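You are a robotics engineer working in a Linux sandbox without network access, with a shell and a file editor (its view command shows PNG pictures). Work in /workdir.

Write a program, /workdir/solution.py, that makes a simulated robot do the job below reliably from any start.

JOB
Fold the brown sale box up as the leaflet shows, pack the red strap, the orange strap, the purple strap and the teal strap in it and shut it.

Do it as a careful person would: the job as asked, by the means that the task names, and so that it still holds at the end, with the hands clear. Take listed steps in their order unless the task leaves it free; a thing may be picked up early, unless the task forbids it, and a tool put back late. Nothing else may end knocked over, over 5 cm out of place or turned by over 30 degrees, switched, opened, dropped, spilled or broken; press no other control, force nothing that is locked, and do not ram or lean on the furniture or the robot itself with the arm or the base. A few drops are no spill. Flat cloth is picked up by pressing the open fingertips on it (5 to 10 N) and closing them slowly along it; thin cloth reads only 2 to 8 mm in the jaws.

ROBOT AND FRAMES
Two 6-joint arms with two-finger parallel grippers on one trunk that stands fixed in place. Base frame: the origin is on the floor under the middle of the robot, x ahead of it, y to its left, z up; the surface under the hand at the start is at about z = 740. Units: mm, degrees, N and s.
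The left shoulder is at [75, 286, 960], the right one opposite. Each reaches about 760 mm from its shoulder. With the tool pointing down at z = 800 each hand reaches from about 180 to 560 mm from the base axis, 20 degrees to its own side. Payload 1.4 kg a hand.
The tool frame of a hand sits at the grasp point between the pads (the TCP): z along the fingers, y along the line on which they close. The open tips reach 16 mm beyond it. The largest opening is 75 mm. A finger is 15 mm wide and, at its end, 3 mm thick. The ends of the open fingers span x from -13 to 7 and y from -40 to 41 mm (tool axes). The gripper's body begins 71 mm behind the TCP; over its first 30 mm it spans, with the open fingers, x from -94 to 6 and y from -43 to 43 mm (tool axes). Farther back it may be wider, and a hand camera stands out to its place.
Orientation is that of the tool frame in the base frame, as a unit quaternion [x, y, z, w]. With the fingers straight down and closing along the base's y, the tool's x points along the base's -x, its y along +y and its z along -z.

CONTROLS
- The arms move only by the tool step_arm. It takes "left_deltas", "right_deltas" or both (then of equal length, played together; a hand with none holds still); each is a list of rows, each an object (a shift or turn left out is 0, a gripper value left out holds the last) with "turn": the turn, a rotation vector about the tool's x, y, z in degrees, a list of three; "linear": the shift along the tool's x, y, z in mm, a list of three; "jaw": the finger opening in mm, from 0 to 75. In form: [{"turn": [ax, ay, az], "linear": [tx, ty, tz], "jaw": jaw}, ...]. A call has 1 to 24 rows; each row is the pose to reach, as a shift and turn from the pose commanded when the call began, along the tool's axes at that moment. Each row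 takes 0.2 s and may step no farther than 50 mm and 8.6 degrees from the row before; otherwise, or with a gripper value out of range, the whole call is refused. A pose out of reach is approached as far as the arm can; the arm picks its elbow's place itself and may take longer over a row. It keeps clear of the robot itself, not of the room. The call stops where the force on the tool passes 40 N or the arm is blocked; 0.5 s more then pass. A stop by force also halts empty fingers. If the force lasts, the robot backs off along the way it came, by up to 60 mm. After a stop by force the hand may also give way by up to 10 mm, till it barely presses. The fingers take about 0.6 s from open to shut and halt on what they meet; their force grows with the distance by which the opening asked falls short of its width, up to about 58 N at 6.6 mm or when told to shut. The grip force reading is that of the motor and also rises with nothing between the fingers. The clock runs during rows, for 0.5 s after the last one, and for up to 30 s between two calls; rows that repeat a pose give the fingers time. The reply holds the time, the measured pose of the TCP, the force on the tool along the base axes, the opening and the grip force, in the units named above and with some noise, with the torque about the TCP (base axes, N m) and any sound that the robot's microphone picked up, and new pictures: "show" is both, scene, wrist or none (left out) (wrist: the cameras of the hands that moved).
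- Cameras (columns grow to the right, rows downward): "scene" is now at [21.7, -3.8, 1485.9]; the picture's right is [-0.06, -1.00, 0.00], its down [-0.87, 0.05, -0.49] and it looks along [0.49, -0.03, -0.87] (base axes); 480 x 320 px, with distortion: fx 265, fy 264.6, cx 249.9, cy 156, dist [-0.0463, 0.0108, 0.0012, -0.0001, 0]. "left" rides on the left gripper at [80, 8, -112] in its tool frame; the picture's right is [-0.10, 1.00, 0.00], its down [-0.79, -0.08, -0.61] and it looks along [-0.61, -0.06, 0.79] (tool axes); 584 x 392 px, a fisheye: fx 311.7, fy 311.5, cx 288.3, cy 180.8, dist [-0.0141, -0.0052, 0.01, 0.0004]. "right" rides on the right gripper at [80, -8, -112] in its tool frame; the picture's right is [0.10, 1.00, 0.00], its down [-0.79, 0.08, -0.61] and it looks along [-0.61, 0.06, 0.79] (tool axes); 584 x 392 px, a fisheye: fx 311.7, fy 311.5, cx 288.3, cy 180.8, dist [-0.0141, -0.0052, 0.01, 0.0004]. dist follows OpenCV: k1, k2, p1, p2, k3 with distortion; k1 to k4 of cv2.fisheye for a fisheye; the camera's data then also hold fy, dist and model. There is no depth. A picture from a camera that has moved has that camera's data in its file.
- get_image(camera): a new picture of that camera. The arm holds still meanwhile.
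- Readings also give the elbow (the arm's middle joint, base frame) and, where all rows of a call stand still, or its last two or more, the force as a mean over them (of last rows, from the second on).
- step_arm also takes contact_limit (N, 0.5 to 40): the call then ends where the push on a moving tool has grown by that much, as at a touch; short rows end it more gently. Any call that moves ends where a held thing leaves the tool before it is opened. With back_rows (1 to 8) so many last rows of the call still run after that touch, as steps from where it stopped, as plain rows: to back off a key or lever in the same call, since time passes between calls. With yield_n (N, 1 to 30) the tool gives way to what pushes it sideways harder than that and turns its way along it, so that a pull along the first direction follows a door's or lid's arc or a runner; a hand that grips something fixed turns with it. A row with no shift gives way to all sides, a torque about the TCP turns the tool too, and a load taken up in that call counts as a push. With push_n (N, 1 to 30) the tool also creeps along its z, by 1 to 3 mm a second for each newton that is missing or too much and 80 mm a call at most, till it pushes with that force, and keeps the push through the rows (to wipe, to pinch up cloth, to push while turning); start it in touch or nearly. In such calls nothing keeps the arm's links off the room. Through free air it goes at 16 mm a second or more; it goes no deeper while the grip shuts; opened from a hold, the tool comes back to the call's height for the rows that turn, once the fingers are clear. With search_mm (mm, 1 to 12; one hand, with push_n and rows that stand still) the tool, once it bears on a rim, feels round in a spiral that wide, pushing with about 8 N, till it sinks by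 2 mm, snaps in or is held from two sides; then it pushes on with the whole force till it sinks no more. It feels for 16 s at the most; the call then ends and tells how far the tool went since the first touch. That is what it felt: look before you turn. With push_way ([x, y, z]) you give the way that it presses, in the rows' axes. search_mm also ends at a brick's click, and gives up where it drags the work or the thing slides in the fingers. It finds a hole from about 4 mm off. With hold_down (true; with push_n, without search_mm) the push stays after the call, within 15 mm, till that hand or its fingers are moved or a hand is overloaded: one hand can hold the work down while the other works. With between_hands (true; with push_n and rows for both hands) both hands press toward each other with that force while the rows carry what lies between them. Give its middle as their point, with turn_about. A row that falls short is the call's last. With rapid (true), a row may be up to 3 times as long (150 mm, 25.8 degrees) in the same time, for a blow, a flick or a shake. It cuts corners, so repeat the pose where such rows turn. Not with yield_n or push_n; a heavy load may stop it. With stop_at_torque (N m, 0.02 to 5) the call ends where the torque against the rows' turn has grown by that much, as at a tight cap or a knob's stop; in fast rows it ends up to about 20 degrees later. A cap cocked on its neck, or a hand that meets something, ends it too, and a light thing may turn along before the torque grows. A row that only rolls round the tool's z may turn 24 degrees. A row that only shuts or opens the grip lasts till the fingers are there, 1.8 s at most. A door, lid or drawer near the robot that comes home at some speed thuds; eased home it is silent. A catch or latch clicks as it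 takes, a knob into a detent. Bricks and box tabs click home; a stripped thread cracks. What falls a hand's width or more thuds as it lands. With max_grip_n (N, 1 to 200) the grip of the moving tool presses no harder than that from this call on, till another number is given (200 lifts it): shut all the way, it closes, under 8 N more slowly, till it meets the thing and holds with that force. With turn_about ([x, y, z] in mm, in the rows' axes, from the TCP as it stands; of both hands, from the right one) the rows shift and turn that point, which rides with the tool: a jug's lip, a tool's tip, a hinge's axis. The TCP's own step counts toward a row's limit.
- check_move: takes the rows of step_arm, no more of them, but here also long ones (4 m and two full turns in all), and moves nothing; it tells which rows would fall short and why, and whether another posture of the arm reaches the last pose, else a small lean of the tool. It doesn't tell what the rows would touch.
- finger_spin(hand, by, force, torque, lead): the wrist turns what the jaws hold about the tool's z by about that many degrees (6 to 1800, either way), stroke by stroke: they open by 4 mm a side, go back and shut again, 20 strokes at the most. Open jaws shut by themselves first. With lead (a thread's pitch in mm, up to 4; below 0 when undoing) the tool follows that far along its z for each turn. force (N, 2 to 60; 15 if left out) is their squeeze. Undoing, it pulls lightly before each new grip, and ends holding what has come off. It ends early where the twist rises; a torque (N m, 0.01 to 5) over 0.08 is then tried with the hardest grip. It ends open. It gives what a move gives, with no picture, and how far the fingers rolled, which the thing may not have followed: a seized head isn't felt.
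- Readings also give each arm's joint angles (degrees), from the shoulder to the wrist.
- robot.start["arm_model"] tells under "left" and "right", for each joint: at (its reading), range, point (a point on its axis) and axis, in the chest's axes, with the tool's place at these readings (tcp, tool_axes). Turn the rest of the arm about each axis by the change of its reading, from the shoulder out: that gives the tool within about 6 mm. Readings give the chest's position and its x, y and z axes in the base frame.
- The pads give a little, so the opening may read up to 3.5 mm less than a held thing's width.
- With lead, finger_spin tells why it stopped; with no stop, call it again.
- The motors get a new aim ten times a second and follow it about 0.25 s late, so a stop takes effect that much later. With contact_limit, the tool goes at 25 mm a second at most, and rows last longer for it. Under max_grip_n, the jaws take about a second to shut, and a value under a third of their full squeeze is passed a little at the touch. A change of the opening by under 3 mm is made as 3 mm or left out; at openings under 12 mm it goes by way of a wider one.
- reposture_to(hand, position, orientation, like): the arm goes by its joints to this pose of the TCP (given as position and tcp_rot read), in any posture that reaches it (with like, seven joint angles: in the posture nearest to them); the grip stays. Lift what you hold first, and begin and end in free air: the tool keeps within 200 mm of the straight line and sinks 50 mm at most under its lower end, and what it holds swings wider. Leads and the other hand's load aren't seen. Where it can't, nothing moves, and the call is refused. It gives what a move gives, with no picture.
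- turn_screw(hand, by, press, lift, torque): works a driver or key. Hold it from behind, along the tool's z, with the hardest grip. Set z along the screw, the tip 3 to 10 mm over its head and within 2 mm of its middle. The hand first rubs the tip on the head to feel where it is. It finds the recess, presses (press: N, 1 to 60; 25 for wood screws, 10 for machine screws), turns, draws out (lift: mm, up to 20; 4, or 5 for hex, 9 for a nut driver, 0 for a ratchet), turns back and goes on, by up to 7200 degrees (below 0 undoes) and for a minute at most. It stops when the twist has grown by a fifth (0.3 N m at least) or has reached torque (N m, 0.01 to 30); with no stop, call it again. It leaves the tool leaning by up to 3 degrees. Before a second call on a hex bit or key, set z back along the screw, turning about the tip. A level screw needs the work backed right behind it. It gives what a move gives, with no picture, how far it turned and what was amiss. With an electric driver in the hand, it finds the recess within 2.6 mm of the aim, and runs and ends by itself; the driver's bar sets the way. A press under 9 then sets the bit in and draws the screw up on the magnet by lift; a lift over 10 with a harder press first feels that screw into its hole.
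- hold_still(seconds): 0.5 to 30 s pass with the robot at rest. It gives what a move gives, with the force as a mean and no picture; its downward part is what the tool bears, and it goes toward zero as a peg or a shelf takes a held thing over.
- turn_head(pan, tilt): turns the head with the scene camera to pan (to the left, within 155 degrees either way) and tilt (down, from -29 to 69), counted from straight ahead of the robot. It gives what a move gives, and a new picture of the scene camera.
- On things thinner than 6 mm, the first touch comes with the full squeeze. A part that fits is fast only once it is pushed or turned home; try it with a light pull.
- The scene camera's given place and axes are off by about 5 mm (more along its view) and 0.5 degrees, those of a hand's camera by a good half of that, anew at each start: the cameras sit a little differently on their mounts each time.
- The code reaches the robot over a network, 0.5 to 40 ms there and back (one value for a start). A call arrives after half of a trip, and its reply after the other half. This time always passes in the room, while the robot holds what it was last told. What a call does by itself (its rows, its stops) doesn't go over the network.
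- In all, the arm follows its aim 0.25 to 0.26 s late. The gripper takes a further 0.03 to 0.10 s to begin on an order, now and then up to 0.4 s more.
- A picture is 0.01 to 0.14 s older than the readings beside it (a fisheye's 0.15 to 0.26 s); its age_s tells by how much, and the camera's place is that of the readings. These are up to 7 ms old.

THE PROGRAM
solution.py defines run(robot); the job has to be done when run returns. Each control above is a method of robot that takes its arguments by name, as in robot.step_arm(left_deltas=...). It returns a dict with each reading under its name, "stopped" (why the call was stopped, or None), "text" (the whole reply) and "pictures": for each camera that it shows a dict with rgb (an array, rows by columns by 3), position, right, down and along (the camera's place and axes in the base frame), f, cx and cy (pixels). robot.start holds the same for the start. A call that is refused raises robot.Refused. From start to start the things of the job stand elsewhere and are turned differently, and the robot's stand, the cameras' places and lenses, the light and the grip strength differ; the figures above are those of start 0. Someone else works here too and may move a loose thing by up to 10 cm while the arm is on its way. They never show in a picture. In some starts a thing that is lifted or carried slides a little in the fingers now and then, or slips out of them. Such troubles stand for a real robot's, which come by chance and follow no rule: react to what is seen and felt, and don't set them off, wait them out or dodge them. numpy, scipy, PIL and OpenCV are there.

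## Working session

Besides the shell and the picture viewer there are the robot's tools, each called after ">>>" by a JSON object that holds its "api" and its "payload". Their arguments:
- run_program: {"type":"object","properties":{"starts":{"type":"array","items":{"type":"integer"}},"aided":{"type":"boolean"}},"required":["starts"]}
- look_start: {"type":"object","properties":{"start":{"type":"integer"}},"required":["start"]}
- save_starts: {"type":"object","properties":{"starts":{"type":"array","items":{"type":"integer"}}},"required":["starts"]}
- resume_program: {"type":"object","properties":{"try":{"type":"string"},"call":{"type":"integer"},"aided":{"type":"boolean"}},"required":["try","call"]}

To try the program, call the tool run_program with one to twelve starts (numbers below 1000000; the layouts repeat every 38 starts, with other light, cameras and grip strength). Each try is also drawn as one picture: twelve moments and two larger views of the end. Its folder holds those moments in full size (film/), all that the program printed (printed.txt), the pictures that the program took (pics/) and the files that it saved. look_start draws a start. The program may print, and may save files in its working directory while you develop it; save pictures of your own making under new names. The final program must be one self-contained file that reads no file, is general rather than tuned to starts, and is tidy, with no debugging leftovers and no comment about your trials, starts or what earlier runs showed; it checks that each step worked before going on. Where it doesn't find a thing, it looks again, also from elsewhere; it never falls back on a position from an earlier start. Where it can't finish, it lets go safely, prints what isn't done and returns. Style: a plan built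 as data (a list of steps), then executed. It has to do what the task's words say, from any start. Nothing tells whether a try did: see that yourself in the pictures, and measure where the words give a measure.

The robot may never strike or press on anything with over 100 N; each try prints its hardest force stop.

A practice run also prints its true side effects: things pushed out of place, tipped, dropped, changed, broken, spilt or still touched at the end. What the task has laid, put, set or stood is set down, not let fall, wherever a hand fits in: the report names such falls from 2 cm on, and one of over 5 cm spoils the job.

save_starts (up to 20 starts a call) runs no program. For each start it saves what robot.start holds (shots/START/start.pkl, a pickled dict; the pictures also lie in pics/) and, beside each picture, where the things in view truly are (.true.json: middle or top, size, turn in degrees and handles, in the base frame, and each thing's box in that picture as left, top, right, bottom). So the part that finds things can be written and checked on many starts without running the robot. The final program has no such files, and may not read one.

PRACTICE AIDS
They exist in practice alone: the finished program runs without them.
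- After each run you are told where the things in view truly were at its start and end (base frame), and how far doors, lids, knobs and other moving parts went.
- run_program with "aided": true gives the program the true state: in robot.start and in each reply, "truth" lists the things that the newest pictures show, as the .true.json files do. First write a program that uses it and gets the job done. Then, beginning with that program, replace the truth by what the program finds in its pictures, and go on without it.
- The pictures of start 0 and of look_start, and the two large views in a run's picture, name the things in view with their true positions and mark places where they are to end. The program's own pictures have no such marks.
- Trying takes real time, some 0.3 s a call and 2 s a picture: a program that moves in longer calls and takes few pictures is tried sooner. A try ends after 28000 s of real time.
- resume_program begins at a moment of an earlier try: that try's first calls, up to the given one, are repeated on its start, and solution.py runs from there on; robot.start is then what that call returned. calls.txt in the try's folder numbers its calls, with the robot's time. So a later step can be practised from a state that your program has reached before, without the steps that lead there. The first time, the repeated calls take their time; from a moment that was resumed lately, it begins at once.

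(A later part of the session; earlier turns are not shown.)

View /workdir/runs/125_start29/film.png

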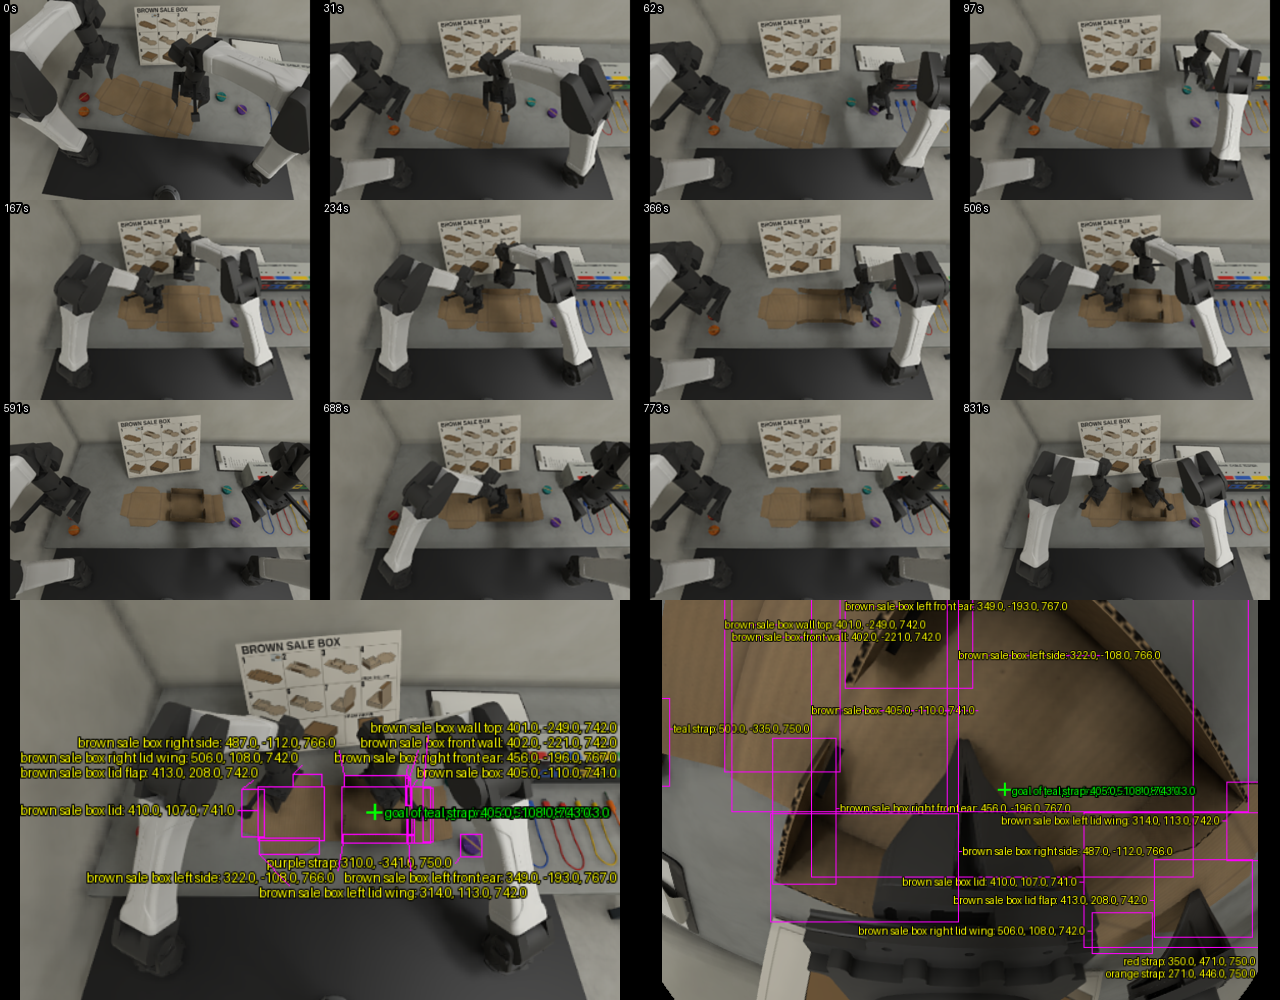

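```bash
cd /workdir && cat src/h_ops.py | sed -n 1,330p
```

```text
# Rectangles in the box frame: the flat blank, and where the fingers need the table round it.
BLANK = [((-SIDE_EDGE, -INNER), (SIDE_EDGE, 290)), ((-SIDE, -INNER_EDGE), (SIDE, FLAP_EDGE))]
FINGER_ROOM = [((-25, -260), (45, 0)), ((-25, 0), (25, FLAP_EDGE + 30)), ((-150, 200), (150, 250)), ((-155, -55), (155, -5))]
WALL_ROOM, REACH = 110, 695


def distances(spot):
    return np.linalg.norm(GRID[..., :2] - spot[:2], axis=2)


def from_areas(box, areas, points):
    """How far points on the table are from the nearest of these rectangles."""
    local = apply(inv(box) @ TABLE, points)[..., :2]
    return np.min([np.linalg.norm(local - np.clip(local, low, high), axis=-1) for low, high in areas], 0)


def find_everything(job):
    """Finds the box, the table's edge and the straps, and has each hand learn its errors by the box."""
    world = job.world
    job.robot.turn_head(pan=0, tilt=60)
    overview = job.survey()
    for hand, side in ((job.left, 1), (job.right, -1)):
        centre = (apply(inv(TABLE) @ world.box(), (0, 75 + 110 * side * world.mirror, 0)) + (360, 110 * side, 0)) / 2
        views = []
        for shift, R in (((-30, 20 * side, 140), tool(0)), ((-20, -20 * side, 100), tool(-80 * side, -60 * side, 15)),
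                         ((0, 0, 100), tool(40 * side, -30 * side, 20))):
            job.alone(hand).travel(Aim(centre + shift, R, 75), TABLE)
            views.append(hand.view())
        world.calibrate_mount(views)
        if sum(world.update(view) for view in views) < 2:
            raise Trouble(f'the {hand.name} hand does not see the box where the head saw it')
    straps = np.min([distances(job.strap(colour)) for colour in STRAPS], 0)
    job.edge, job.end, job.bare = world.bare_table(overview, (straps < 55) | (from_areas(world.box(), BLANK, GRID) < 20))
    job.work = vec(np.clip(job.edge + 85, 397, 420), min(-90 * world.mirror, job.end - 475 - 75 * world.mirror), 0)


def strap_aim(spot, body, tilt, jaw, up=0, speed=200):
    """The fingers round a strap that lies at this spot, or so much above it."""
    R = tool(body, body, tilt)
    return Aim(spot + (12 + up) * Z + 6 * R[:, 2] + (lowest_corner(R) - 1) * R[:, 0], R, jaw, speed=speed)


def strap_path(spot, body, tilt):
    return [strap_aim(spot, body, tilt, 75, up) for up in (65, 0)]


def reach_for(hand, spot, tilts):
    """The place, heading and tilt at which the fingers take a strap.  They hold a far one by its near part."""
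    out, body = hand.from_shoulder(spot, TABLE) * (1, 1, 0), hand.outward(spot, TABLE)
    spot = spot - unit(out) * max(0, np.linalg.norm(out) - REACH)
    return spot, body, hand.choose(tilts, lambda tilt: strap_path(spot, body, tilt), TABLE)


def sight(job, hand, colour, tilts):
    """Brings the hand over a strap, or short of it if the tool leans much; returns its place as the hand sees it."""
    for _ in range(4):
        spot = job.strap(colour)
        place, body, tilt = reach_for(hand, spot, tilts)
        job.alone(hand).travel(strap_aim(place - max(0, 2 * tilt - 60) * heading(body), body, tilt, 75, 65), TABLE)
        view = hand.view()
        job.world.age(hand.name, hand.q)
        seen, _ = job.world.find_strap(view, colour, close=True), job.straps.pop(colour)
        if seen is not None:
            job.straps[colour] = seen
            if np.linalg.norm(seen - spot) < 25:
                return seen
    raise Trouble(f'the {colour} strap is not where it was')


def pick(job, hand, colour, tilts, *goal, within=None):
    """Takes a strap by its rim, with the tool leaning outward by the first of the tilts that also suits the goal."""
    tilts = [tilt for tilt in tilts if hand.room(strap_path(*goal, tilt), within) > 0] or tilts
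    spot, body, tilt = reach_for(hand, sight(job, hand, colour, tilts), tilts)
    up = max(0, (tilt - 40) / 2)
    hand.go(strap_aim(spot, body, tilt, 75, 24), within=TABLE)
    hand.settle(2)
    del job.straps[colour]
    hand.go(strap_aim(spot, body, tilt, 75, up, 60), strap_aim(spot, body, tilt, 0, up), within=TABLE, rest=7, max_grip_n=20)
    hand.go(strap_aim(spot, body, tilt, 0, 15, speed=80), within=TABLE, rest=1)
    hand.carries = (colour, tilt, spot)
    check_grip(hand)


def check_grip(hand):
    if not 1.5 * STRAP_RADIUS < hand.width < 2.3 * STRAP_RADIUS:
        colour, hand.carries = hand.carries[0], None
        raise Trouble(f'the {colour} strap is not in the fingers')


def carry(hand, spot, body, within=None):
    hand.travel(strap_aim(spot, body, hand.carries[1], 0, 62), within)
    check_grip(hand)


def set_down(hand, spot, body, within=None):
    """Lowers the strap that the hand carries onto the spot, and lets go of it there."""
    tilt = hand.carries[1]
    hand.go(strap_aim(spot, body, tilt, 0, 28, speed=120), within=within)
    hand.settle(2)
    check_grip(hand)
    hand.go(strap_aim(spot, body, tilt, 0, speed=60), within=within, rest=2)
    hand.carries, jaw = None, hand.width + 11
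    hand.go(strap_aim(spot, body, tilt, jaw), within=within)
    hand.go(strap_aim(spot, body, tilt, jaw, 20, speed=80), strap_aim(spot, body, tilt, jaw, 65), within=within)


def clearance(job, points):
    """How far points on the table are from all that the blank sweeps on its way to the work place,
    and from where the fingers need room there."""
    world = job.world
    swept = [from_areas(world.box(x), BLANK, points) for x in np.linspace(world.x[:3], job.work, 8)]
    return np.min(swept + [from_areas(world.box(job.work), FINGER_ROOM, points)], 0)


def free_spot(job, hand, colour):
    """Bare table near a strap, within easy reach, clear of the work and the other straps, with room
    for the gripper's body beyond it."""
    others = np.min([distances(job.strap(other)) for other in STRAPS if other != colour], 0)
    beyond, x, y = np.roll(job.bare, -int(70 / CELL), 0), GRID[..., 0], GRID[..., 1]
    rooms = ((clearance(job, GRID), 60, 42), (others, 90, 65), (job.bare, 50, 32), (beyond, 55, 0),
             (x - job.edge, 60, 45), (job.end - y, WALL_ROOM + 10, 80), (y + NARROW, 5, 0),
             (230 - np.abs(distances(hand.chain.points[0]) - 370), 110, 0))
    cost = distances(job.strap(colour)) + sum(20 * np.maximum(0, wanted - room) + 200 * np.maximum(0, needed - room)
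                                              for room, wanted, needed in rooms)
    return GRID[np.unravel_index(cost.argmin(), cost.shape)]


def make_handy(job, colour, clear=-1):
    """Moves a strap aside if it lies far off, by the wall or by what stands on the right, or not so clear of the work."""
    for _ in range(4):
        put_back(job)
        spot = job.strap(colour)
        hand, cramped = job.nearest(spot), not -NARROW < spot[1] < job.end - WALL_ROOM
        if not cramped and clearance(job, spot) > clear and hand.room(strap_path(spot, hand.outward(spot, TABLE), 16), TABLE) > 5:
            return
        target = free_spot(job, hand, colour)
        if np.linalg.norm(target - spot) < 15:
            return
        tilts = (39, 32, 46, 50, 24, 16, 8, 0) if cramped else (0, 8, 16, 24, 32, 39, 46, 50)
        pick(job, hand, colour, tilts, target, hand.outward(target, TABLE), within=TABLE)
        carry(hand, target, hand.outward(target, TABLE), TABLE)
        set_down(hand, target, hand.outward(target, TABLE), TABLE)
        seen = job.world.find_strap(hand.view(), colour, close=True)
        if seen is None:
            raise Trouble(f'the {colour} strap is not where it was put')
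        job.straps[colour] = seen


def make_room(job):
    put_back(job)
    for colour in STRAPS:
        if clearance(job, job.strap(colour)) < STRAP_RADIUS + 15:
            make_handy(job, colour, STRAP_RADIUS + 15)


def put_back(job):
    """Sets a strap that is still in a hand down where it was taken from."""
    for hand in job.hands:
        if hand.carries:
            spot = hand.carries[2]
            carry(hand, spot, hand.outward(spot, TABLE), TABLE)
            set_down(hand, spot, hand.outward(spot, TABLE), TABLE)


def drift(job):
    """How far the blank's ends are from the work place."""
    ends = [(0, -110, 0), (0, 225, 0)]
    return np.linalg.norm(apply(job.world.box(), ends) - apply(job.world.box(job.work), ends), axis=1).max()


def square_up(job):
    """Slides the box to where both arms reach all round it, with a fingertip of each hand pressed on it."""
    world = job.world
    for _ in range(5):
        if drift(job) < 13:
            return
        on_table = lambda p, x=None: apply(inv(TABLE) @ world.box(x), p)
        on_lid = max([(x, y, CARD) for y in (255, 225, 195) for x in (0, 30, 60)],
                     key=lambda p: min(on_table(p)[0], max(job.edge + 35, 290)))
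        places = {job.hand(FRONT_END): (0, -30, CARD), job.hand(LID_END): on_lid}
        tools = {}
        for hand, place in places.items():
            ends = [on_table(place), on_table(place, job.work)]
            body = hand.outward(np.mean(ends, 0), TABLE)
            tools[hand] = hand.choose([tool(body, body, tilt) for tilt in (0, 8, 16, 24, 32, 40, -10, -20)],
                                      lambda R: [Aim(p + up * Z, R, 0) for p in ends for up in (0, 70)], TABLE)
            hand.travel(Aim(ends[0] + 70 * Z, tools[hand], 0), TABLE)
            job.look(hand)
        steps = np.abs((job.work - world.x[:3]) * (1, 1, 200)).sum() / 12
        slip = np.clip(.3 * (job.work - world.x[:3]), (-10, -10, -.08), (10, 10, .08))
        poses = np.linspace(world.x[:3], job.work + slip, 3 + int(steps))
        paths = {hand: np.array([on_table(place, x) for x in poses]) for hand, place in places.items()}
        tip = lambda hand, k, up=0, **options: Aim(paths[hand][k] + up * Z, tools[hand], 0, **options)
        together = lambda aims, rest: play({hand: hand.rows(aims(hand), TABLE, rest) for hand in paths})
        together(lambda hand: [tip(hand, 0, 8, speed=100)], 3)
        together(lambda hand: [tip(hand, 0, speed=30), tip(hand, 0, push=-10 * Z)], 2)
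        together(lambda hand: [tip(hand, k + 1, push=5 * unit(way) - 10 * Z)
                               for k, way in enumerate(np.diff(paths[hand], axis=0))], 2)
        together(lambda hand: [tip(hand, -1), tip(hand, -1, 70, speed=120)], 3)
        world.x[world.BOX] = job.work
        world.loosen(12, 4)
        for hand in places:
            job.look(hand)
    raise Trouble('the box does not slide into place')


class Bender:
    """Bends a panel up with one hand.  One fingertip pins the card down inside the crease, while the
    other takes the panel by its edge.  The tool rolls about the pin to raise that other finger."""
    PRESS, GRIP = 27, 11

    def __init__(self, hand, name, along, body, roll, held=False):
        _, crease, self.way, _ = PANELS[name]
        self.hand, self.name, self.upright, self.roll, self.held = hand, name, tool(body), roll, held
        self.crease = vec(*crease, 0) + along * np.abs(np.cross(self.way, Z))
        self.length = max((vec(*corner) - crease) @ self.way[:2] for part in family(name) for corner in PANELS[part][3])
        self.finger = -int(np.sign(self.upright[:, 1] @ self.way))
        self.stand(0)
        leans = [tool(body, body, tilt) for tilt in ((8,) if hand.elbow(self.above(0)) < 62 else (0, -8))]
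        self.upright = hand.choose(leans, lambda R: [
            Aim(self.pin, self.rolled(-4) @ self.upright.T @ R, 75, self.finger, -self.PRESS * Z)])

    def stand(self, rest):
        """Puts the pin as far in as the open jaws span, with the panel resting at this angle."""
        self.inside = min(70.5 - self.length * cos(rest) - 2 * (rest > 20), 54)
        self.pin, self.radius = self.crease - self.inside * self.way + CARD * Z, min(self.inside - 14, .72 * self.length)

    def rolled(self, roll):
        return rot(np.cross(self.way, Z), roll) @ self.upright

    def above(self, height, roll=0, out=0, speed=200):
        return Aim(self.pin + height * Z + out * self.way, self.rolled(roll), 75, self.finger, speed=speed)

    def watching(self, steep=False):
        """A low panel's angle shows best from beyond its edge, a steep one's from inside."""
        ways = [(0, self.inside - 80)] if steep else [(0, 55), (0, 35), (12, 60), (24, 85), (0, 10), (0, -15)]
        aims = [self.above(70, *way) for way in ways]
        return self.hand.choose([aim for aim in aims if self.hand.elbow(aim) > 42] or aims, lambda aim: [aim])

    def pinned(self, roll, jaw, share=1., inward=0, **options):
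        return Aim(self.pin, self.rolled(roll), jaw, self.finger, -share * self.PRESS * Z - inward * self.way, **options)

    def on_face(self, angle):
        """A place on the outside of the panel, when that stands at this angle."""
        return self.crease + CARD / 2 * Z + rot(np.cross(self.way, Z), angle) @ (self.radius * self.way - CARD / 2 * Z)

    def outer(self, angle, roll, jaw, up=0, **options):
        return Aim(self.on_face(angle) + up * Z, self.rolled(roll), jaw, -self.finger, **options)

    def pin_at(self):
        return self.hand.tip(self.pinned(0, self.hand.width))

    def span(self, roll, angle):
        """The opening at which the outer finger holds the panel at this angle."""
        if angle < 90 + roll:
            return self.inside * cos(roll) + self.length * cos(angle - roll) + 1.4 * (sin(angle - roll) - sin(roll))
        return (self.inside * sin(angle) + 1.4 * (1 + cos(angle))) / sin(angle - roll)

    def come_down(self, rest):
        """Straddles the panel and presses the pin down; a flat panel needs the outer finger on the table."""
        self.stand(rest)
        hand, top, out = self.hand, self.length * sin(rest), 6 * (rest > 25)
        roll = np.interp(rest, (10, 14, 20), (-4.3, -1, 0))
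        hand.go(self.above(top + 9, roll, out, 80))
        hand.settle(1, 3)
        if out:
            hand.go(self.above(top - 15, roll, out, 80), rest=0)
        if rest > 8:
            hand.go(self.above(6, roll, 0, 80))
            hand.settle()
        hand.go(self.above(0, roll, 0, 30), self.pinned(roll, 75, .85), self.pinned(roll, 75), rest=1)
        if not -13 < self.pin_at()[2] - CARD < 6:
            raise Trouble('the fingertip does not bear on the card')
        return roll

    def pry(self, rest, most):
        """Lifts a low panel by the friction on its edge; returns the roll that it ends at, and the panel's
        angle there, or None if it has slipped off."""
        hand, first, flat = self.hand, self.come_down(rest), rest < 13
        span = self.inside + self.length * cos(rest) - 2
        if flat:
            hand.go(*[self.pinned(roll, 40, span=span, speed=10) for roll in (first, first, first + 1, 1)], max_grip_n=7)
        else:
            hand.go(self.pinned(first, span - 8, span=span), max_grip_n=self.GRIP)
        if rest < 30:
            self.inside, self.pin[:2] = hand.width + 1.5 - self.length * cos(rest), self.pin_at()[:2]
        angle = lambda roll: roll + asin(sin(rest) + (2 * flat + self.inside * sin(roll)) / self.length)
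        reach = hand.choose(range(self.roll, 20, -4), lambda roll: [self.pinned(roll, 45)])
        last = max([roll for roll in range(reach + 1) if angle(roll) <= most], default=0)
        rolls = [roll for roll in (2, 4, 7, *range(10, self.roll, 5)) if roll < last] + [last]
        spans = [min(hand.width, self.span(roll, angle(roll)) - 2) for roll in rolls]
        hand.go(*[self.pinned(roll, spans[-1] - 8, inward=3, span=span, speed=30 if roll < 16 else 50)
                  for roll, span in zip(rolls, spans)], rest=1, max_grip_n=self.GRIP)
        return last, angle(last) if hand.width > spans[-1] - 5 else None

    def close_over(self, roll, most):
        """Shuts the jaws on a panel that stands steep enough to slide on the finger; returns its angle."""
        reached = min(90 + roll + asin((self.inside * cos(roll) - 7) / self.length), most)
        span = self.span(roll, reached)
        spans = np.linspace(self.hand.width, span, max(2, int((self.hand.width - span) / 3.1) + 1))[1:]
        self.hand.go(*[self.pinned(roll, span) for span in spans], rest=4, max_grip_n=30)
        return reached

    def release(self, roll):
        self.hand.go(*[self.pinned(roll, jaw) for jaw in np.linspace(self.hand.width + 4, 75, 4)],
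                     self.pinned(0, 75, .5), self.above(65, 8, speed=120), self.watching(), rest=2)

    def lay_over(self, rest, most, force):
        """Sweeps a steep panel over with the outer fingertip on its face, and presses it down with that tip."""
        self.come_down(rest)
        reaches = [self.on_face(angle) - self.pin for angle in (100, 112, 124, 136, 146, 154)]
        path = [(asin(v[2] / np.linalg.norm(v)), np.linalg.norm(v)) for v in reaches]
        path = [*np.linspace((0, 75), path[0], 6)[1:-1], *path]
        self.hand.go(*[self.pinned(roll, jaw, .9, speed=70) for roll, jaw in path], rest=2, max_grip_n=25)
        roll, jaw = path[-1]
        self.hand.go(*[self.outer(angle, roll, jaw, push=-push * Z)
                       for angle, roll, push in np.linspace((154, roll, 16), (most, 3, force), 6)[1:]], rest=8, max_grip_n=60)
        self.hand.go(self.outer(142, 3, jaw, speed=60), self.outer(120, 3, (jaw + 75) / 2, speed=100),
                     *[self.outer(angle, 3, 75, up, speed=100) for angle, up in ((95, 0), (65, 0), (65, 40))],
                     self.watching(steep=True), rest=2)

    def push_over(self, rest, most, force):
        """Does the same with shut fingers and no pin, where the other hand holds the box."""
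        self.radius = .76 * self.length
        face = lambda angle, out, up: self.on_face(angle) + (2.6 * sin(angle) + out) * self.way + up * Z
        R = self.hand.choose([self.rolled(roll) for roll in (0, 5, 10)], lambda R: [Aim(face(rest, 20, 40), R, 0)])
        shut = lambda angle, out=0, up=0, **options: Aim(face(angle, out, up), R, 0, **options)
        self.hand.go(shut(rest, 20, 40), rest=2)
```

```bash
cd /workdir && ls runs/125_start29/film runs/125_start29/pics | head -120; cat fr.py; tail -30 runs/125_start29/log.txt | cut -c1-600
```

```text
runs/125_start29/film:
00_0s.png
01_31s.png
02_62s.png
03_97s.png
04_167s.png
05_234s.png
06_366s.png
07_506s.png
08_591s.png
09_688s.png
10_773s.png
11_831s.png

runs/125_start29/pics:
000_left.json
000_left.png
000_right.json
000_right.png
000_scene.json
000_scene.png
001_scene.json
001_scene.png
007_scene.json
007_scene.png
009_left.json
009_left.png
012_left.json
012_left.png
015_left.json
015_left.png
019_right.json
019_right.png
021_right.json
021_right.png
024_right.json
024_right.png
026_scene.json
026_scene.png
028_left.json
028_left.png
031_scene.json
031_scene.png
032_scene.json
032_scene.png
033_scene.json
033_scene.png
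039_right.json
039_right.png
055_right.json
055_right.png
058_right.json
058_right.png
074_right.json
074_right.png
077_right.json
077_right.png
080_left.json
080_left.png
087_right.json
087_right.png
088_left.json
088_left.png
090_right.json
090_right.png
093_left.json
093_left.png
099_right.json
099_right.png
100_left.json
100_left.png
104_left.json
104_left.png
111_right.json
111_right.png
113_right.json
113_right.png
125_right.json
125_right.png
140_right.json
140_right.png
154_right.json
154_right.png
161_right.json
161_right.png
168_right.json
168_right.png
173_right.json
173_right.png
175_right.json
175_right.png
185_right.json
185_right.png
200_right.json
200_right.png
215_right.json
215_right.png
224_right.json
224_right.png
233_right.json
233_right.png
237_right.json
237_right.png
239_right.json
239_right.png
247_right.json
247_right.png
249_right.json
249_right.png
256_left.json
256_left.png
263_left.json
263_left.png
267_left.json
267_left.png
274_left.json
274_left.png
278_left.json
278_left.png
285_right.json
import sys,glob,cv2,numpy as np
# fr.py RUN:FRAME ... : film frames side by side
ims=[cv2.imread(sorted(glob.glob('runs/%s*/film/*'%a.split(':')[0]))[int(a.split(':')[1])]) for a in sys.argv[1:]]
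ims+=[ims[0]*0]*(len(ims)%2)
cv2.imwrite('tmp.png',np.vstack([np.hstack(ims[i:i+2]) for i in range(0,len(ims),2)]))
  v61 l 0.95/0.95 box [399.9 -95.8  -0.4] err [-0.1  0.2 -0.4] T ?(1) I ?(22) | off: FE+ 95(87) FE- 94(88)
    385 l d[-3.5  6.8 -5.8] F[ 1. -2. 22.] w75 g0 
  v62 r 0.70/0.70 box [398.5 -96.2  -0.4] err [-1.5 -0.2 -0.4] T ?(1) I ?(22) | off: FE+ 95(87) FE- 94(88)
   !! stop 389 stopped in row 2 (right hand): the arm was blocked (forearm on something ou r [408.5, -317.7, 781.8] F[0.4, -0.6, 0.7]
   !! stop 393 stopped in row 3 (right hand): the arm was blocked (forearm on something ou r [413.9, -319.8, 778.1] F[-0.5, 0.5, 1.3]
   !! stop 396 stopped in row 1 (right hand): the arm was blocked (forearm on something ou r [416.9, -320.1, 776.6] F[0.2, -0.3, 1.1]
Trouble in "roll the front wall over the ears and lock it": stopped in row 1 (right hand): the arm was blocked (forearm on something outside); the commanded pose is now the measured one
  v63 s 0.99/0.98 box [401.7 -98.9  -0.9] err [-0.3  1.1  0.1] F 7(0) T ?(1) I ?(22) | off: FE+ 95(87) FE- 94(88)
  v64 l 0.96/0.96 box [ 401.4 -100.4   -0.8] err [-0.6 -0.4  0.2] T ?(1) I ?(22) | off: F 7(0) FE+ 95(87) FE- 94(88)
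    409 l d[-3.9  6.1 -5.3] F[-4.  2. 22.] w75 g0 
  v65 r 0.68/0.68 box [ 400.8 -101.7   -0.9] err [-1.2 -1.7  0.1] T ?(1) I ?(22) | off: F 7(0) FE+ 95(87) FE- 94(88)
   !! stop 413 stopped in row 3 (right hand): the arm was blocked (forearm on something ou r [413.0, -325.7, 778.4] F[1.5, 0.1, 0.5]
   !! stop 417 stopped in row 3 (right hand): the arm was blocked (forearm on something ou r [416.2, -326.9, 775.6] F[0.2, 0.5, 1.6]
   !! stop 420 stopped in row 1 (right hand): the arm was blocked (forearm on something ou r [419.1, -327.7, 774.5] F[-0.5, 0.8, 1.7]
Trouble in "roll the front wall over the ears and lock it": stopped in row 1 (right hand): the arm was blocked (forearm on something outside); the commanded pose is now the measured one
  v66 s 1.00/0.98 box [ 403.1 -104.2   -1.3] err [ 0.1  1.8 -0.3] F 7(0) T ?(1) I ?(22) | off: FE+ 95(87) FE- 94(88)
  v67 l 0.97/0.97 box [ 403.1 -105.5   -1.2] err [ 0.1  0.5 -0.2] T ?(1) I ?(22) | off: F 7(0) FE+ 95(87) FE- 94(88)
    433 l d[-6.4  4.9 -5.7] F[-1. -0. 21.] w75 g0 
  v68 r 0.72/0.72 box [ 402.4 -105.9   -1.1] err [-0.6  0.1 -0.1] T ?(1) I ?(22) | off: F 8(0) FE+ 95(87) FE- 94(88)
   !! stop 437 stopped in row 2 (right hand): the arm was blocked; the commanded pose is n r [409.1, -330.2, 781.5] F[0.4, -0.2, 0.7]
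   !! stop 438 stopped (right hand): the arm was blocked (forearm on something outside); t r [415.2, -331.4, 778.4] F[0.1, -1.6, -0.6]
   !! stop 442 stopped in row 3 (right hand): the arm was blocked (forearm on something ou r [419.9, -332.7, 775.2] F[0.0, 0.1, 1.7]
   !! stop 445 stopped in row 1 (right hand): the arm was blocked (forearm on something ou r [423.0, -334.3, 772.7] F[-1.0, -0.3, 1.0]
Trouble in "roll the front wall over the ears and lock it": stopped in row 1 (right hand): the arm was blocked (forearm on something outside); the commanded pose is now the measured one
  v69 s 1.00/0.99 box [ 404.4 -108.7   -1.6] err [-0.6  1.3 -0.6] F 6(0) T ?(1) I ?(22) | off: FE+ 95(87) FE- 94(88)
  v70 r 0.89/0.89 box [ 403.4 -110.1   -1.6] err [-1.6 -0.1 -0.6] T ?(1) I ?(22) | off: F 6(0) FE+ 95(87) FE- 94(88)
  v71 l 0.88/0.88 box [ 403.7 -109.9   -1.6] err [-1.3  0.1 -0.6] T ?(1) I ?(22) | off: F 6(0) FE+ 95(87) FE- 94(88)
   !! stop 463 stopped in row 3 (left hand): the force on the tool passed its limit at 40  l [407.3, 141.4, 758.9] F[-0.3, -0.2, 0.5]
Trouble in "roll the front wall over the ears and lock it": stopped in row 3 (left hand): the force on the tool passed its limit at 40 N (the readings are from after the stop); the commanded pose is now the measured one
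FAILED 12 roll the front wall over the ears and lock it
```

```bash
cd /workdir && cat src/h_ops.py | sed -n 330,703p
```

```text
        self.hand.go(shut(rest, 20, 40), rest=2)
        self.hand.go(shut(rest, 20, speed=100), rest=1, max_grip_n=30)
        self.hand.go(*[shut(angle, push=-inward * self.way, speed=70) for angle, inward in np.linspace((rest, 0), (138, 2), 7)],
                     shut(most - 4, push=-4 * self.way - 3 * Z), rest=2)
        self.hand.go(*[shut(most, push=-4.5 * self.way - share * force * Z) for share in (.4, .6, .8, 1)], rest=8)
        self.hand.go(*[shut(angle, speed=100) for angle in (most - 8, 125, 105, 85)], shut(65, 8), shut(65, 8, 40),
                     self.watching(steep=True), rest=2)


def bend(job, bender, wanted, most, presses=0):
    """Bends a panel, by up to `most` degrees, till it rests at the wanted angle or more and has
    been pressed over so many times."""
    name, force = bender.name, 22 if bender.held else 16
    bender.hand.travel(bender.watching())
    job.doubt(name)
    for _ in range(12):
        job.look(bender.hand)
        rest = job.angle(name)
        if rest >= wanted and presses <= 0:
            return
        if drift(job) > 30:
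            raise Trouble('the box has slid away')
        if rest < 13:
            bender.hand.go(bender.above(25, speed=120))
            job.look(bender.hand)
        job.world.expect(name, rest + 25, 25)
        if rest < 55:
            roll, reached = bender.pry(rest, most)
            if reached and reached - roll > 68 and most > 120:
                reached = bender.close_over(roll, most)
            bender.release(roll)
            job.world.expect(name, max(rest, .5 * (reached or 0)), 15)
        else:
            (bender.push_over if bender.held else bender.lay_over)(rest, most, force)
            force, presses = min(force + 4, 27), presses - 1
            job.world.expect(name, 85, 12)
            for ear in family(name)[1:]:
                job.world.expect(ear, -10, 8)
    raise Trouble(f'the {name} panel does not stay up')


def fold_side(job, name):
    bend(job, Bender(job.hold('by the lid'), name, -30, 90, roll=44, held=True), 86, 153, presses=2)


def crease_top(job):
    """Bends the top of the front wall, so that it gives first later on and a fingertip gets under the inner wall."""
    bend(job, Bender(job.alone(job.hand(FRONT_END)), 'top', -25, 0, roll=40), 12, 56)


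def crease_on_lid(job, name, along, body, wanted, most):
    bend(job, Bender(job.hold('by the base'), name, along, body, roll=44), wanted, most)


def tuck_ear(job, side, end):
    """Turns an ear in: one finger swings it square, then the other takes it round against the side wall."""
    mark = '+' if side > 0 else '-'
    name, most = ('back ear' if end == LID_END else 'front ear') + mark, 164
    hand = job.hold('by the front' if end == LID_END else 'by the lid')
    lean = max(0, 42 / np.tan(np.radians(job.world.angles()['side' + mark])))

    def aim(R, out, along, z, jaw, finger, speed):
        tip = vec(side * (SIDE + out), end * (EAR + along), z) - (6.5 - lowest_corner(R)) * R[:, 0]
        return Aim(tip, R, jaw, finger * side * int(np.sign(R[0, 1])), speed=speed)

    def swing(R, a, z=10, speed=70):
        out = np.interp(a, (0, 30), (lean, 0)) - 44 * sin(a) + 1.4 * cos(a)
        return aim(R, out, 44 * cos(a) + 1.4 * sin(a), z, 65, 1, speed)

    def squeeze(R, a, z=28, speed=70, along=None):
        wall = np.interp(a, (135, 155), (lean, 1))
        out = wall - 46 * sin(a) + np.interp(a, (45, 90, 135), (5.5, 2, -1.4))
        jaw = (wall + np.interp(a, (30, 80, 130, 150), (7, 16, 16, 1.5)) - out) / abs(R[0, 1])
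        return aim(R, out, along or 46 * cos(a) + 1.4 * sin(a), z, jaw, -1, speed)

    R = hand.choose([tool(end * body, -end * 90, tilt) for tilt in (0, 10, 20, 30) for body in (85, 78, 71, 64)],
                    lambda R: [swing(R, -35, 70), swing(R, 95), squeeze(R, 20), squeeze(R, most), squeeze(R, 60, 70)])
    hand.travel(swing(R, -30, 70, 200))
    job.doubt(name)
    for _ in range(4):
        job.look(hand)
        rest = job.angle(name)
        if rest >= 76:
            return
        job.world.expect(name, 65, 35)
        if rest < 35:
            first = min(rest, -15) - 14 - .7 * (90 - abs(bearing(-R[:, 0]))) * (side * end < 0)
            hand.go(swing(R, first, 70, 200), rest=2)
            hand.go(swing(R, first, 10, 100), *[swing(R, a) for a in np.linspace(first, 98, 12)[1:]], rest=1)
            hand.go(swing(R, 65, 15, 100), swing(R, 35, 25, 100), aim(R, -20, 66, 28, 65, 1, 150), rest=0)
        else:
            hand.go(squeeze(R, 20, 70, 200, 66), rest=2)
        hand.go(squeeze(R, 20, 28, 150, 66), *[squeeze(R, a) for a in np.linspace(20, most, 16)], rest=4, max_grip_n=25)
        hand.go(*[squeeze(R, a) for a in (145, 130, 110, 85, 65)], squeeze(R, 65, 70, 150))
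        most = min(most + 8, 172)
        job.world.expect('side' + mark, 86, 4)
        for ear in family('side' + mark)[1:]:
            job.world.expect(ear, 80 if ear == name else job.world.angles()[ear], 20 if ear == name else 2)
    raise Trouble(f'the {name} does not stay in')


def nudge_panel(job, hand, name, place, way, past):
    """Pushes an upright panel with shut fingers, till it is so far past this place; returns its angle."""
    aim = lambda R, on, up=0, speed=200: Aim(place + (on - 4.4) * way + up * Z, R, 0, speed=speed)
    R = hand.choose([tool(90 * abs(way[0]), hand.outward(place), tilt) for tilt in (0, 8, 16, 24, 32)],
                    lambda R: [aim(R, -18, 40), aim(R, past)])
    hand.travel(aim(R, -18, 40))
    hand.go(aim(R, -18, 0, 100), aim(R, past, 0, 40), rest=2)
    hand.go(aim(R, -10, 0, 40), aim(R, -10, 40, 150))
    job.world.expect(name, 86, 6)
    job.look(hand)
    return job.angle(name)


def true_up(job, side):
    """Sets a side wall upright, so that its front ear lies level under the top of the front wall, and
    takes that ear back if it has gone in too far to lie against the wall."""
    hand, mark = job.hold('by the lid'), '+' if side > 0 else '-'
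    if job.world.angles()['front ear' + mark] > 96:
        nudge_panel(job, hand, 'front ear' + mark, vec(side * (SIDE - 42), -EAR, 38), -Y, 6)
    if nudge_panel(job, hand, 'side' + mark, vec(side * SIDE, -30, 40), -side * X, 4) < 80:
        raise Trouble('the side wall leans outward')


def before_front(y, z, inward=0, down=0, speed=70):
    return Aim((0, y, z), tool(0, 90, 45), 0, 1, (0, inward, -down), speed=speed)


def on_front(z, jaw=0, **options):
    """The fingers round the doubled front wall, or on its top."""
    return Aim((0, -83 + 1.5 * (z > 50), z), tool(0), jaw, **options)


def break_top(hand):
    """Swings the front wall upright from under the inner wall's edge.  Then the tip pushes just above
    the creases, so that the top's crease gives before the inner wall's."""
    radius = lambda a: np.interp(a, (0, 30), (90, 84))
    hand.go(before_front(-208, 8))
    hand.settle()
    hand.go(before_front(-200, 3), before_front(-180, 3), *[
        before_front(-FRONT - radius(a) * cos(a), 1.4 + radius(max(a, 30)) * sin(a))
        for a in (8, 15, 25, 40, 55, 70, 85, 97)], rest=1)
    for higher in (0, 4, 8):
        for inside, z, inward, down in ((-6, 61, 0, 0), (2, 61, 3, 2), (8, 58, 6, 6), (14, 53, 7, 8)):
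            hand.go(before_front(inside - FRONT, z + higher, inward, down, 40), rest=1)
        if hand.tip(before_front(0, 0))[1] > 18 - FRONT:
            break
    hand.go(before_front(-FRONT, 66), before_front(-FRONT - 35, 66), before_front(-FRONT - 75, 70), rest=0)


def wipe_over(hand):
    """Wipes the top and the inner wall down over the ears with one finger, while the other backs the front wall."""
    wipe = lambda inside, z, tilt, clear, push=(0, 0), speed=40: Aim(
        (0, inside - FRONT, z), tool(0, 90, tilt), (inside + clear) / cos(tilt), 1, (0, *push), speed=speed)
    hand.go(wipe(-75, 70, 45, 115, speed=100), wipe(-20, 72, 45, 60, (1, 0), 70), wipe(10, 74, 45, 30, (3, -1), 70),
            rest=1, max_grip_n=25)
    for place in ((25, 74, 45, 12, (3, -3.5)), (30, 68, 40, 7, (2, -4.3)), (34, 59, 30, 5, (.8, -5)),
                  (35, 50, 21, 3, (0, -5)), (34, 41, 13, 1.4, (0, -5)), (32, 28, 6, 1.4, (0, -5)), (25, 16, 0, 1.4, (0, -4))):
        hand.go(wipe(*place), rest=2)
    if hand.tip(on_front(15))[2] > 27:
        raise Trouble('the inner wall does not go down')


def catch_tabs(hand):
    """Squeezes the inner wall against the front wall, and eases it down till its tabs catch in their slots."""
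    hand.clicks = 0
    for squeeze in (45, 50, 58):
        hand.go(Aim((0, -FRONT - CARD / 2, 15), tool(0), 0, -1, speed=40), rest=10, max_grip_n=squeeze)
        for ease in (15, 7):
            hand.go(on_front(15), rest=5, max_grip_n=ease)
        hand.go(on_front(8, push=-10 * Z, speed=15))
        if hand.clicks:
            break
    hand.go(on_front(9, 30), max_grip_n=25)
    hand.go(on_front(75, 30), on_front(90, 75))


def roll_front(job):
    """Rolls the front wall over the ears, and presses on its top till the tabs of the inner wall click home."""
    world, hand = job.world, job.hold('from behind')
    hand.travel(before_front(-212, 50, speed=200))
    job.look(hand)
    rest = job.angle('front')
    if rest < 82:
        for name, angle in dict(front=50, top=45, inner=50).items():
            world.expect(name, angle, 25)
        if rest < 28:
            break_top(hand)
        wipe_over(hand)
        catch_tabs(hand)
    else:
        hand.travel(on_front(90, 75))
    for name in ('top', 'inner', 'side+', 'side-', 'front ear+', 'front ear-'):
        world.expect(name, 90, 1.5)
    world.expect('front', 70, 25)
    job.look(hand)
    if job.angle('front') < 82:
        for name in ('top', 'inner'):
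            world.expect(name, 50, 25)
        raise Trouble('the front wall has sprung back')
    for force in (23, 27, 30):
        hand.go(on_front(70), rest=5)
        hand.settle()
        hand.go(on_front(53, speed=40), on_front(53, push=-force * Z))
        stands = hand.tip(on_front(53))[2] > 40
        hand.go(on_front(53), on_front(90, speed=100), rest=1)
        if not stands:
            world.expect('front', 50, 25)
            raise Trouble('the front wall does not stand')
        if hand.clicks:
            return
    raise Trouble('the tabs of the inner wall did not click home')


def behind_lid(angle, x=0, up=135, out=0, body=0, roll=0, jaw=0, push=(0, 0, 0), speed=100):
    """A fingertip on the outside of the lid, which has swung by this angle: first with the back wall,
    then on its own."""
    T = placed(dict(back=min(angle, 90), lid=max(angle - 90, 0)))['lid']
    R = rot(-X, np.interp(angle, (35, 90, 170), (62, 48, 45))) @ rot(-Y, roll) @ tool(body)
    return Aim(apply(T, (x, LID + up, -out)), R, jaw, -1 if body > -45 else 1, push, speed=speed)


def get_under_lid(job, hand):
    low = job.angle('back') - 8
    hand.travel(Aim((0, 330, 110), behind_lid(0).R, 0))
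    hand.go(Aim((0, 320, min(behind_lid(low).tip[2], 110)), behind_lid(0).R, 0, speed=100), rest=1)
    return np.linspace(low, 85, 6)


def raise_back(job):
    """Lifts the lid off the table by a wing, then pushes the back wall upright from behind."""
    world, hand = job.world, job.hold('by the base')

    def at_wing(angle, jaw, up=0, wide=0, speed=100):
        R = tool(-90, 90, np.interp(angle, (0, 68), (-15, 10)))
        return Aim(apply(placed(dict(back=angle))['lid'], (.5 - WING - wide / 2, 240, 24)) + (12 - up) * R[:, 2],
                   R, jaw + wide, speed=speed)

    wide = (WING_EDGE - WING) * cos(world.angles()['wing-'])
    if job.angle('back') < 10:
        hand.travel(at_wing(0, 30, 60, wide, 200))
        job.look(hand)
        hand.go(at_wing(0, 30, 0, wide))
        hand.go(at_wing(0, 0, speed=30), rest=7, max_grip_n=15)
        for _ in range(3):
            if hand.width > 7:
                hand.wait(5)
        world.expect('back', 17, 8)
        world.expect('wing-', 55, 8)
        hand.go(*[at_wing(angle, 0) for angle in np.linspace(0, 68, 7)[1:]], rest=8)
        hand.go(*[at_wing(angle, 0) for angle in (55, 41, 28)], at_wing(28, 30, 0, wide, 50))
        hand.go(at_wing(28, 30, 70, wide))
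        job.look(hand)
        if job.angle('back') < 10:
            raise Trouble('the lid has not come off the table')
    angles = get_under_lid(job, hand)
    world.expect('back', 38, 12)
    hand.go(*[behind_lid(angle) for angle in (*angles, 100)], rest=20)
    hand.go(*[behind_lid(angle) for angle in (80, 60, 40, 28)], Aim((0, 330, 110), behind_lid(0).R, 0))
    job.survey()
    if job.angle('back') < 25:
        raise Trouble('the back wall has not been up')


def pack(job, colour):
    """Lays a strap flat in a free corner of the box."""
    world = job.world
    if not any(hand.carries for hand in job.hands):
        make_handy(job, colour)
    hand = next((hand for hand in job.hands if hand.carries), None) or job.nearest(job.strap(colour))
    end = LID_END if hand is job.hand(LID_END) else FRONT_END
    corners = [vec(30 * side, 30 * row * end, CARD) for row in (1, -1) for side in (1, -1)]
    corner = next(c for c in corners if all(np.linalg.norm(c - taken) > 1 for taken in job.packed.values()))
    body = -45 * end
    if not hand.carries:
        pick(job, hand, colour, (0, 8, 16, 24, 30), corner, body)
    carry(hand, corner, body)
    job.look(hand)
    set_down(hand, corner, body)
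    seen = world.find_strap(job.look(hand), colour)
    seen = job.strap(colour) if seen is None else seen
    if np.linalg.norm(apply(inv(world.box()) @ TABLE, seen) - corner) > 18:
        raise Trouble(f'the {colour} strap does not lie in its corner')
    job.packed[colour] = corner


def astride_lid(angle, x, roll=32, **options):
    """One fingertip on the lid, and the other, as the tool rolls, past its near edge and below it."""
    return behind_lid(angle, x, 120, body=-90, roll=roll, jaw=62, **options)


def lid_lags(hand, angle, aim):
    """Goes to an aim that puts the lid at this angle; returns how far short of that the lid has stopped."""
    hand.go(aim)
    return (hand.tip(aim) - aim.tip) @ (0, sin(angle), -cos(angle))


def tuck_wing(job, hand):
    """Swings the lid over, while the hand's second finger bends the springy near wing in past the side wall."""
    hand.go(*[behind_lid(angle) for angle in get_under_lid(job, hand)], behind_lid(90, -20, 130, body=-40),
            behind_lid(95, -40, 125, body=-90), astride_lid(105, -52, 10), astride_lid(115, -52))
    job.world.expect('back', 65, 25)
    job.world.expect('lid', 40, 30)
    for x in (-22, -18, -14):
        pushing = lambda angle, **options: astride_lid(angle, x, push=4 * X, **options)
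        hand.go(astride_lid(115, -38, push=2 * X, speed=50), pushing(115, speed=50))
        if all(lid_lags(hand, angle, pushing(angle)) < 10 for angle in (128, 137, 145, 152)):
            hand.go(astride_lid(152, -32), astride_lid(152, -32, -5), astride_lid(152, 26, -5), rest=0)
            return
        hand.go(pushing(128), pushing(115), astride_lid(115, -52))
    raise Trouble('the wing does not go in')


def on_lid(lid, **options):
    return astride_lid(90 + lid, 26, 0, **options)


def at_front(y, z, speed=100):
    return Aim((0, y, z), tool(0, 90, 45), 0, speed=speed)


def on_flap(lid, flap):
    """Shut fingertips on the outside of the flap."""
    return at_front(*apply(placed(dict(back=90, lid=lid, flap=flap))['flap'], (0, FLAP + 24, -2))[1:])


def tuck_flap(hand, guide, lid):
    """The guide bends the flap inward and goes down with it, till its edge is inside the front wall."""
    guide.go(at_front(-135, 62), at_front(-135, on_flap(lid, 35).tip[2] + 15))
    hand.go(on_lid(lid, speed=50), rest=1)
    guide.go(*[on_flap(lid, flap) for flap in (35, 55, 75, 90, 100, 108)], rest=2)
    lids = np.arange(lid, 82, 1.5)
    play({hand: hand.rows([on_lid(lid, push=-3 * Z) for lid in lids]), guide: guide.rows([on_flap(lid, 108) for lid in lids])})
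    guide.go(at_front(-90, 66, 50), at_front(-140, 90), rest=0)


def flap_is_out(world, view):
    """Whether card shows farther out before the middle of the front wall than at its ends."""
    strips = np.meshgrid((-78, -72, 72, 78, -30, -10, 10, 30), np.arange(-125, -60), [0], indexing='ij')
    strips = apply(inv(TABLE) @ world.box(), np.stack(strips, -1)[:, :, 0])
    ends, middle = world.from_above(view, view.mask('card'), 45, strips).sum(1).reshape(2, -1).mean(1)
    return middle - ends > 7


def shut(job):
    """Brings the lid down with its wings and its flap inside.  The near wing, which presses against
    its side wall, keeps it shut."""
    world, hand, guide = job.world, job.hand(LID_END), job.hand(FRONT_END)
    lid = job.angle('back') + job.angle('lid') - 90
    if lid < 52:
        tuck_wing(job, job.hold('by the rim'))
        guide.go(at_front(-74, 51), at_front(-78, 62, 50), rest=1)
        lid = 65
    else:
        job.alone(guide).travel(at_front(-135, 62))
        if world.angles()['flap'] < 60:
            guide.go(at_front(-135, 10), *[at_front(y, z, 50) for y, z in ((-95, 10), (-95, 56), (-84, 72), (-82, 85), (-135, 85))])
            lid = 66
        hand.travel(on_lid(lid - 15))
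    for name, angle, spread in (('back', 90, 8), ('lid', 70, 20), ('wing-', 88, 2)):
        world.expect(name, angle, spread)
    if lid < 80:
        tuck_flap(hand, guide, lid)
    hand.go(on_lid(82), on_lid(91), on_lid(91, push=-8 * Z), rest=20)
    hand.go(on_lid(91), on_lid(91, out=10, speed=30), on_lid(91, out=40), rest=0)
    world.expect('lid', 88, 8)
    world.expect('flap', 90, 2)
    view = job.survey()
    if job.angle('back') + job.angle('lid') > 168 and flap_is_out(world, view):
        for name, angle in dict(back=90, lid=86, flap=45).items():
            world.expect(name, angle, 2)
        raise Trouble('the flap lies outside the front wall')
    if job.angle('back') + job.angle('lid') < 170:
        raise Trouble('the lid has sprung open')
```

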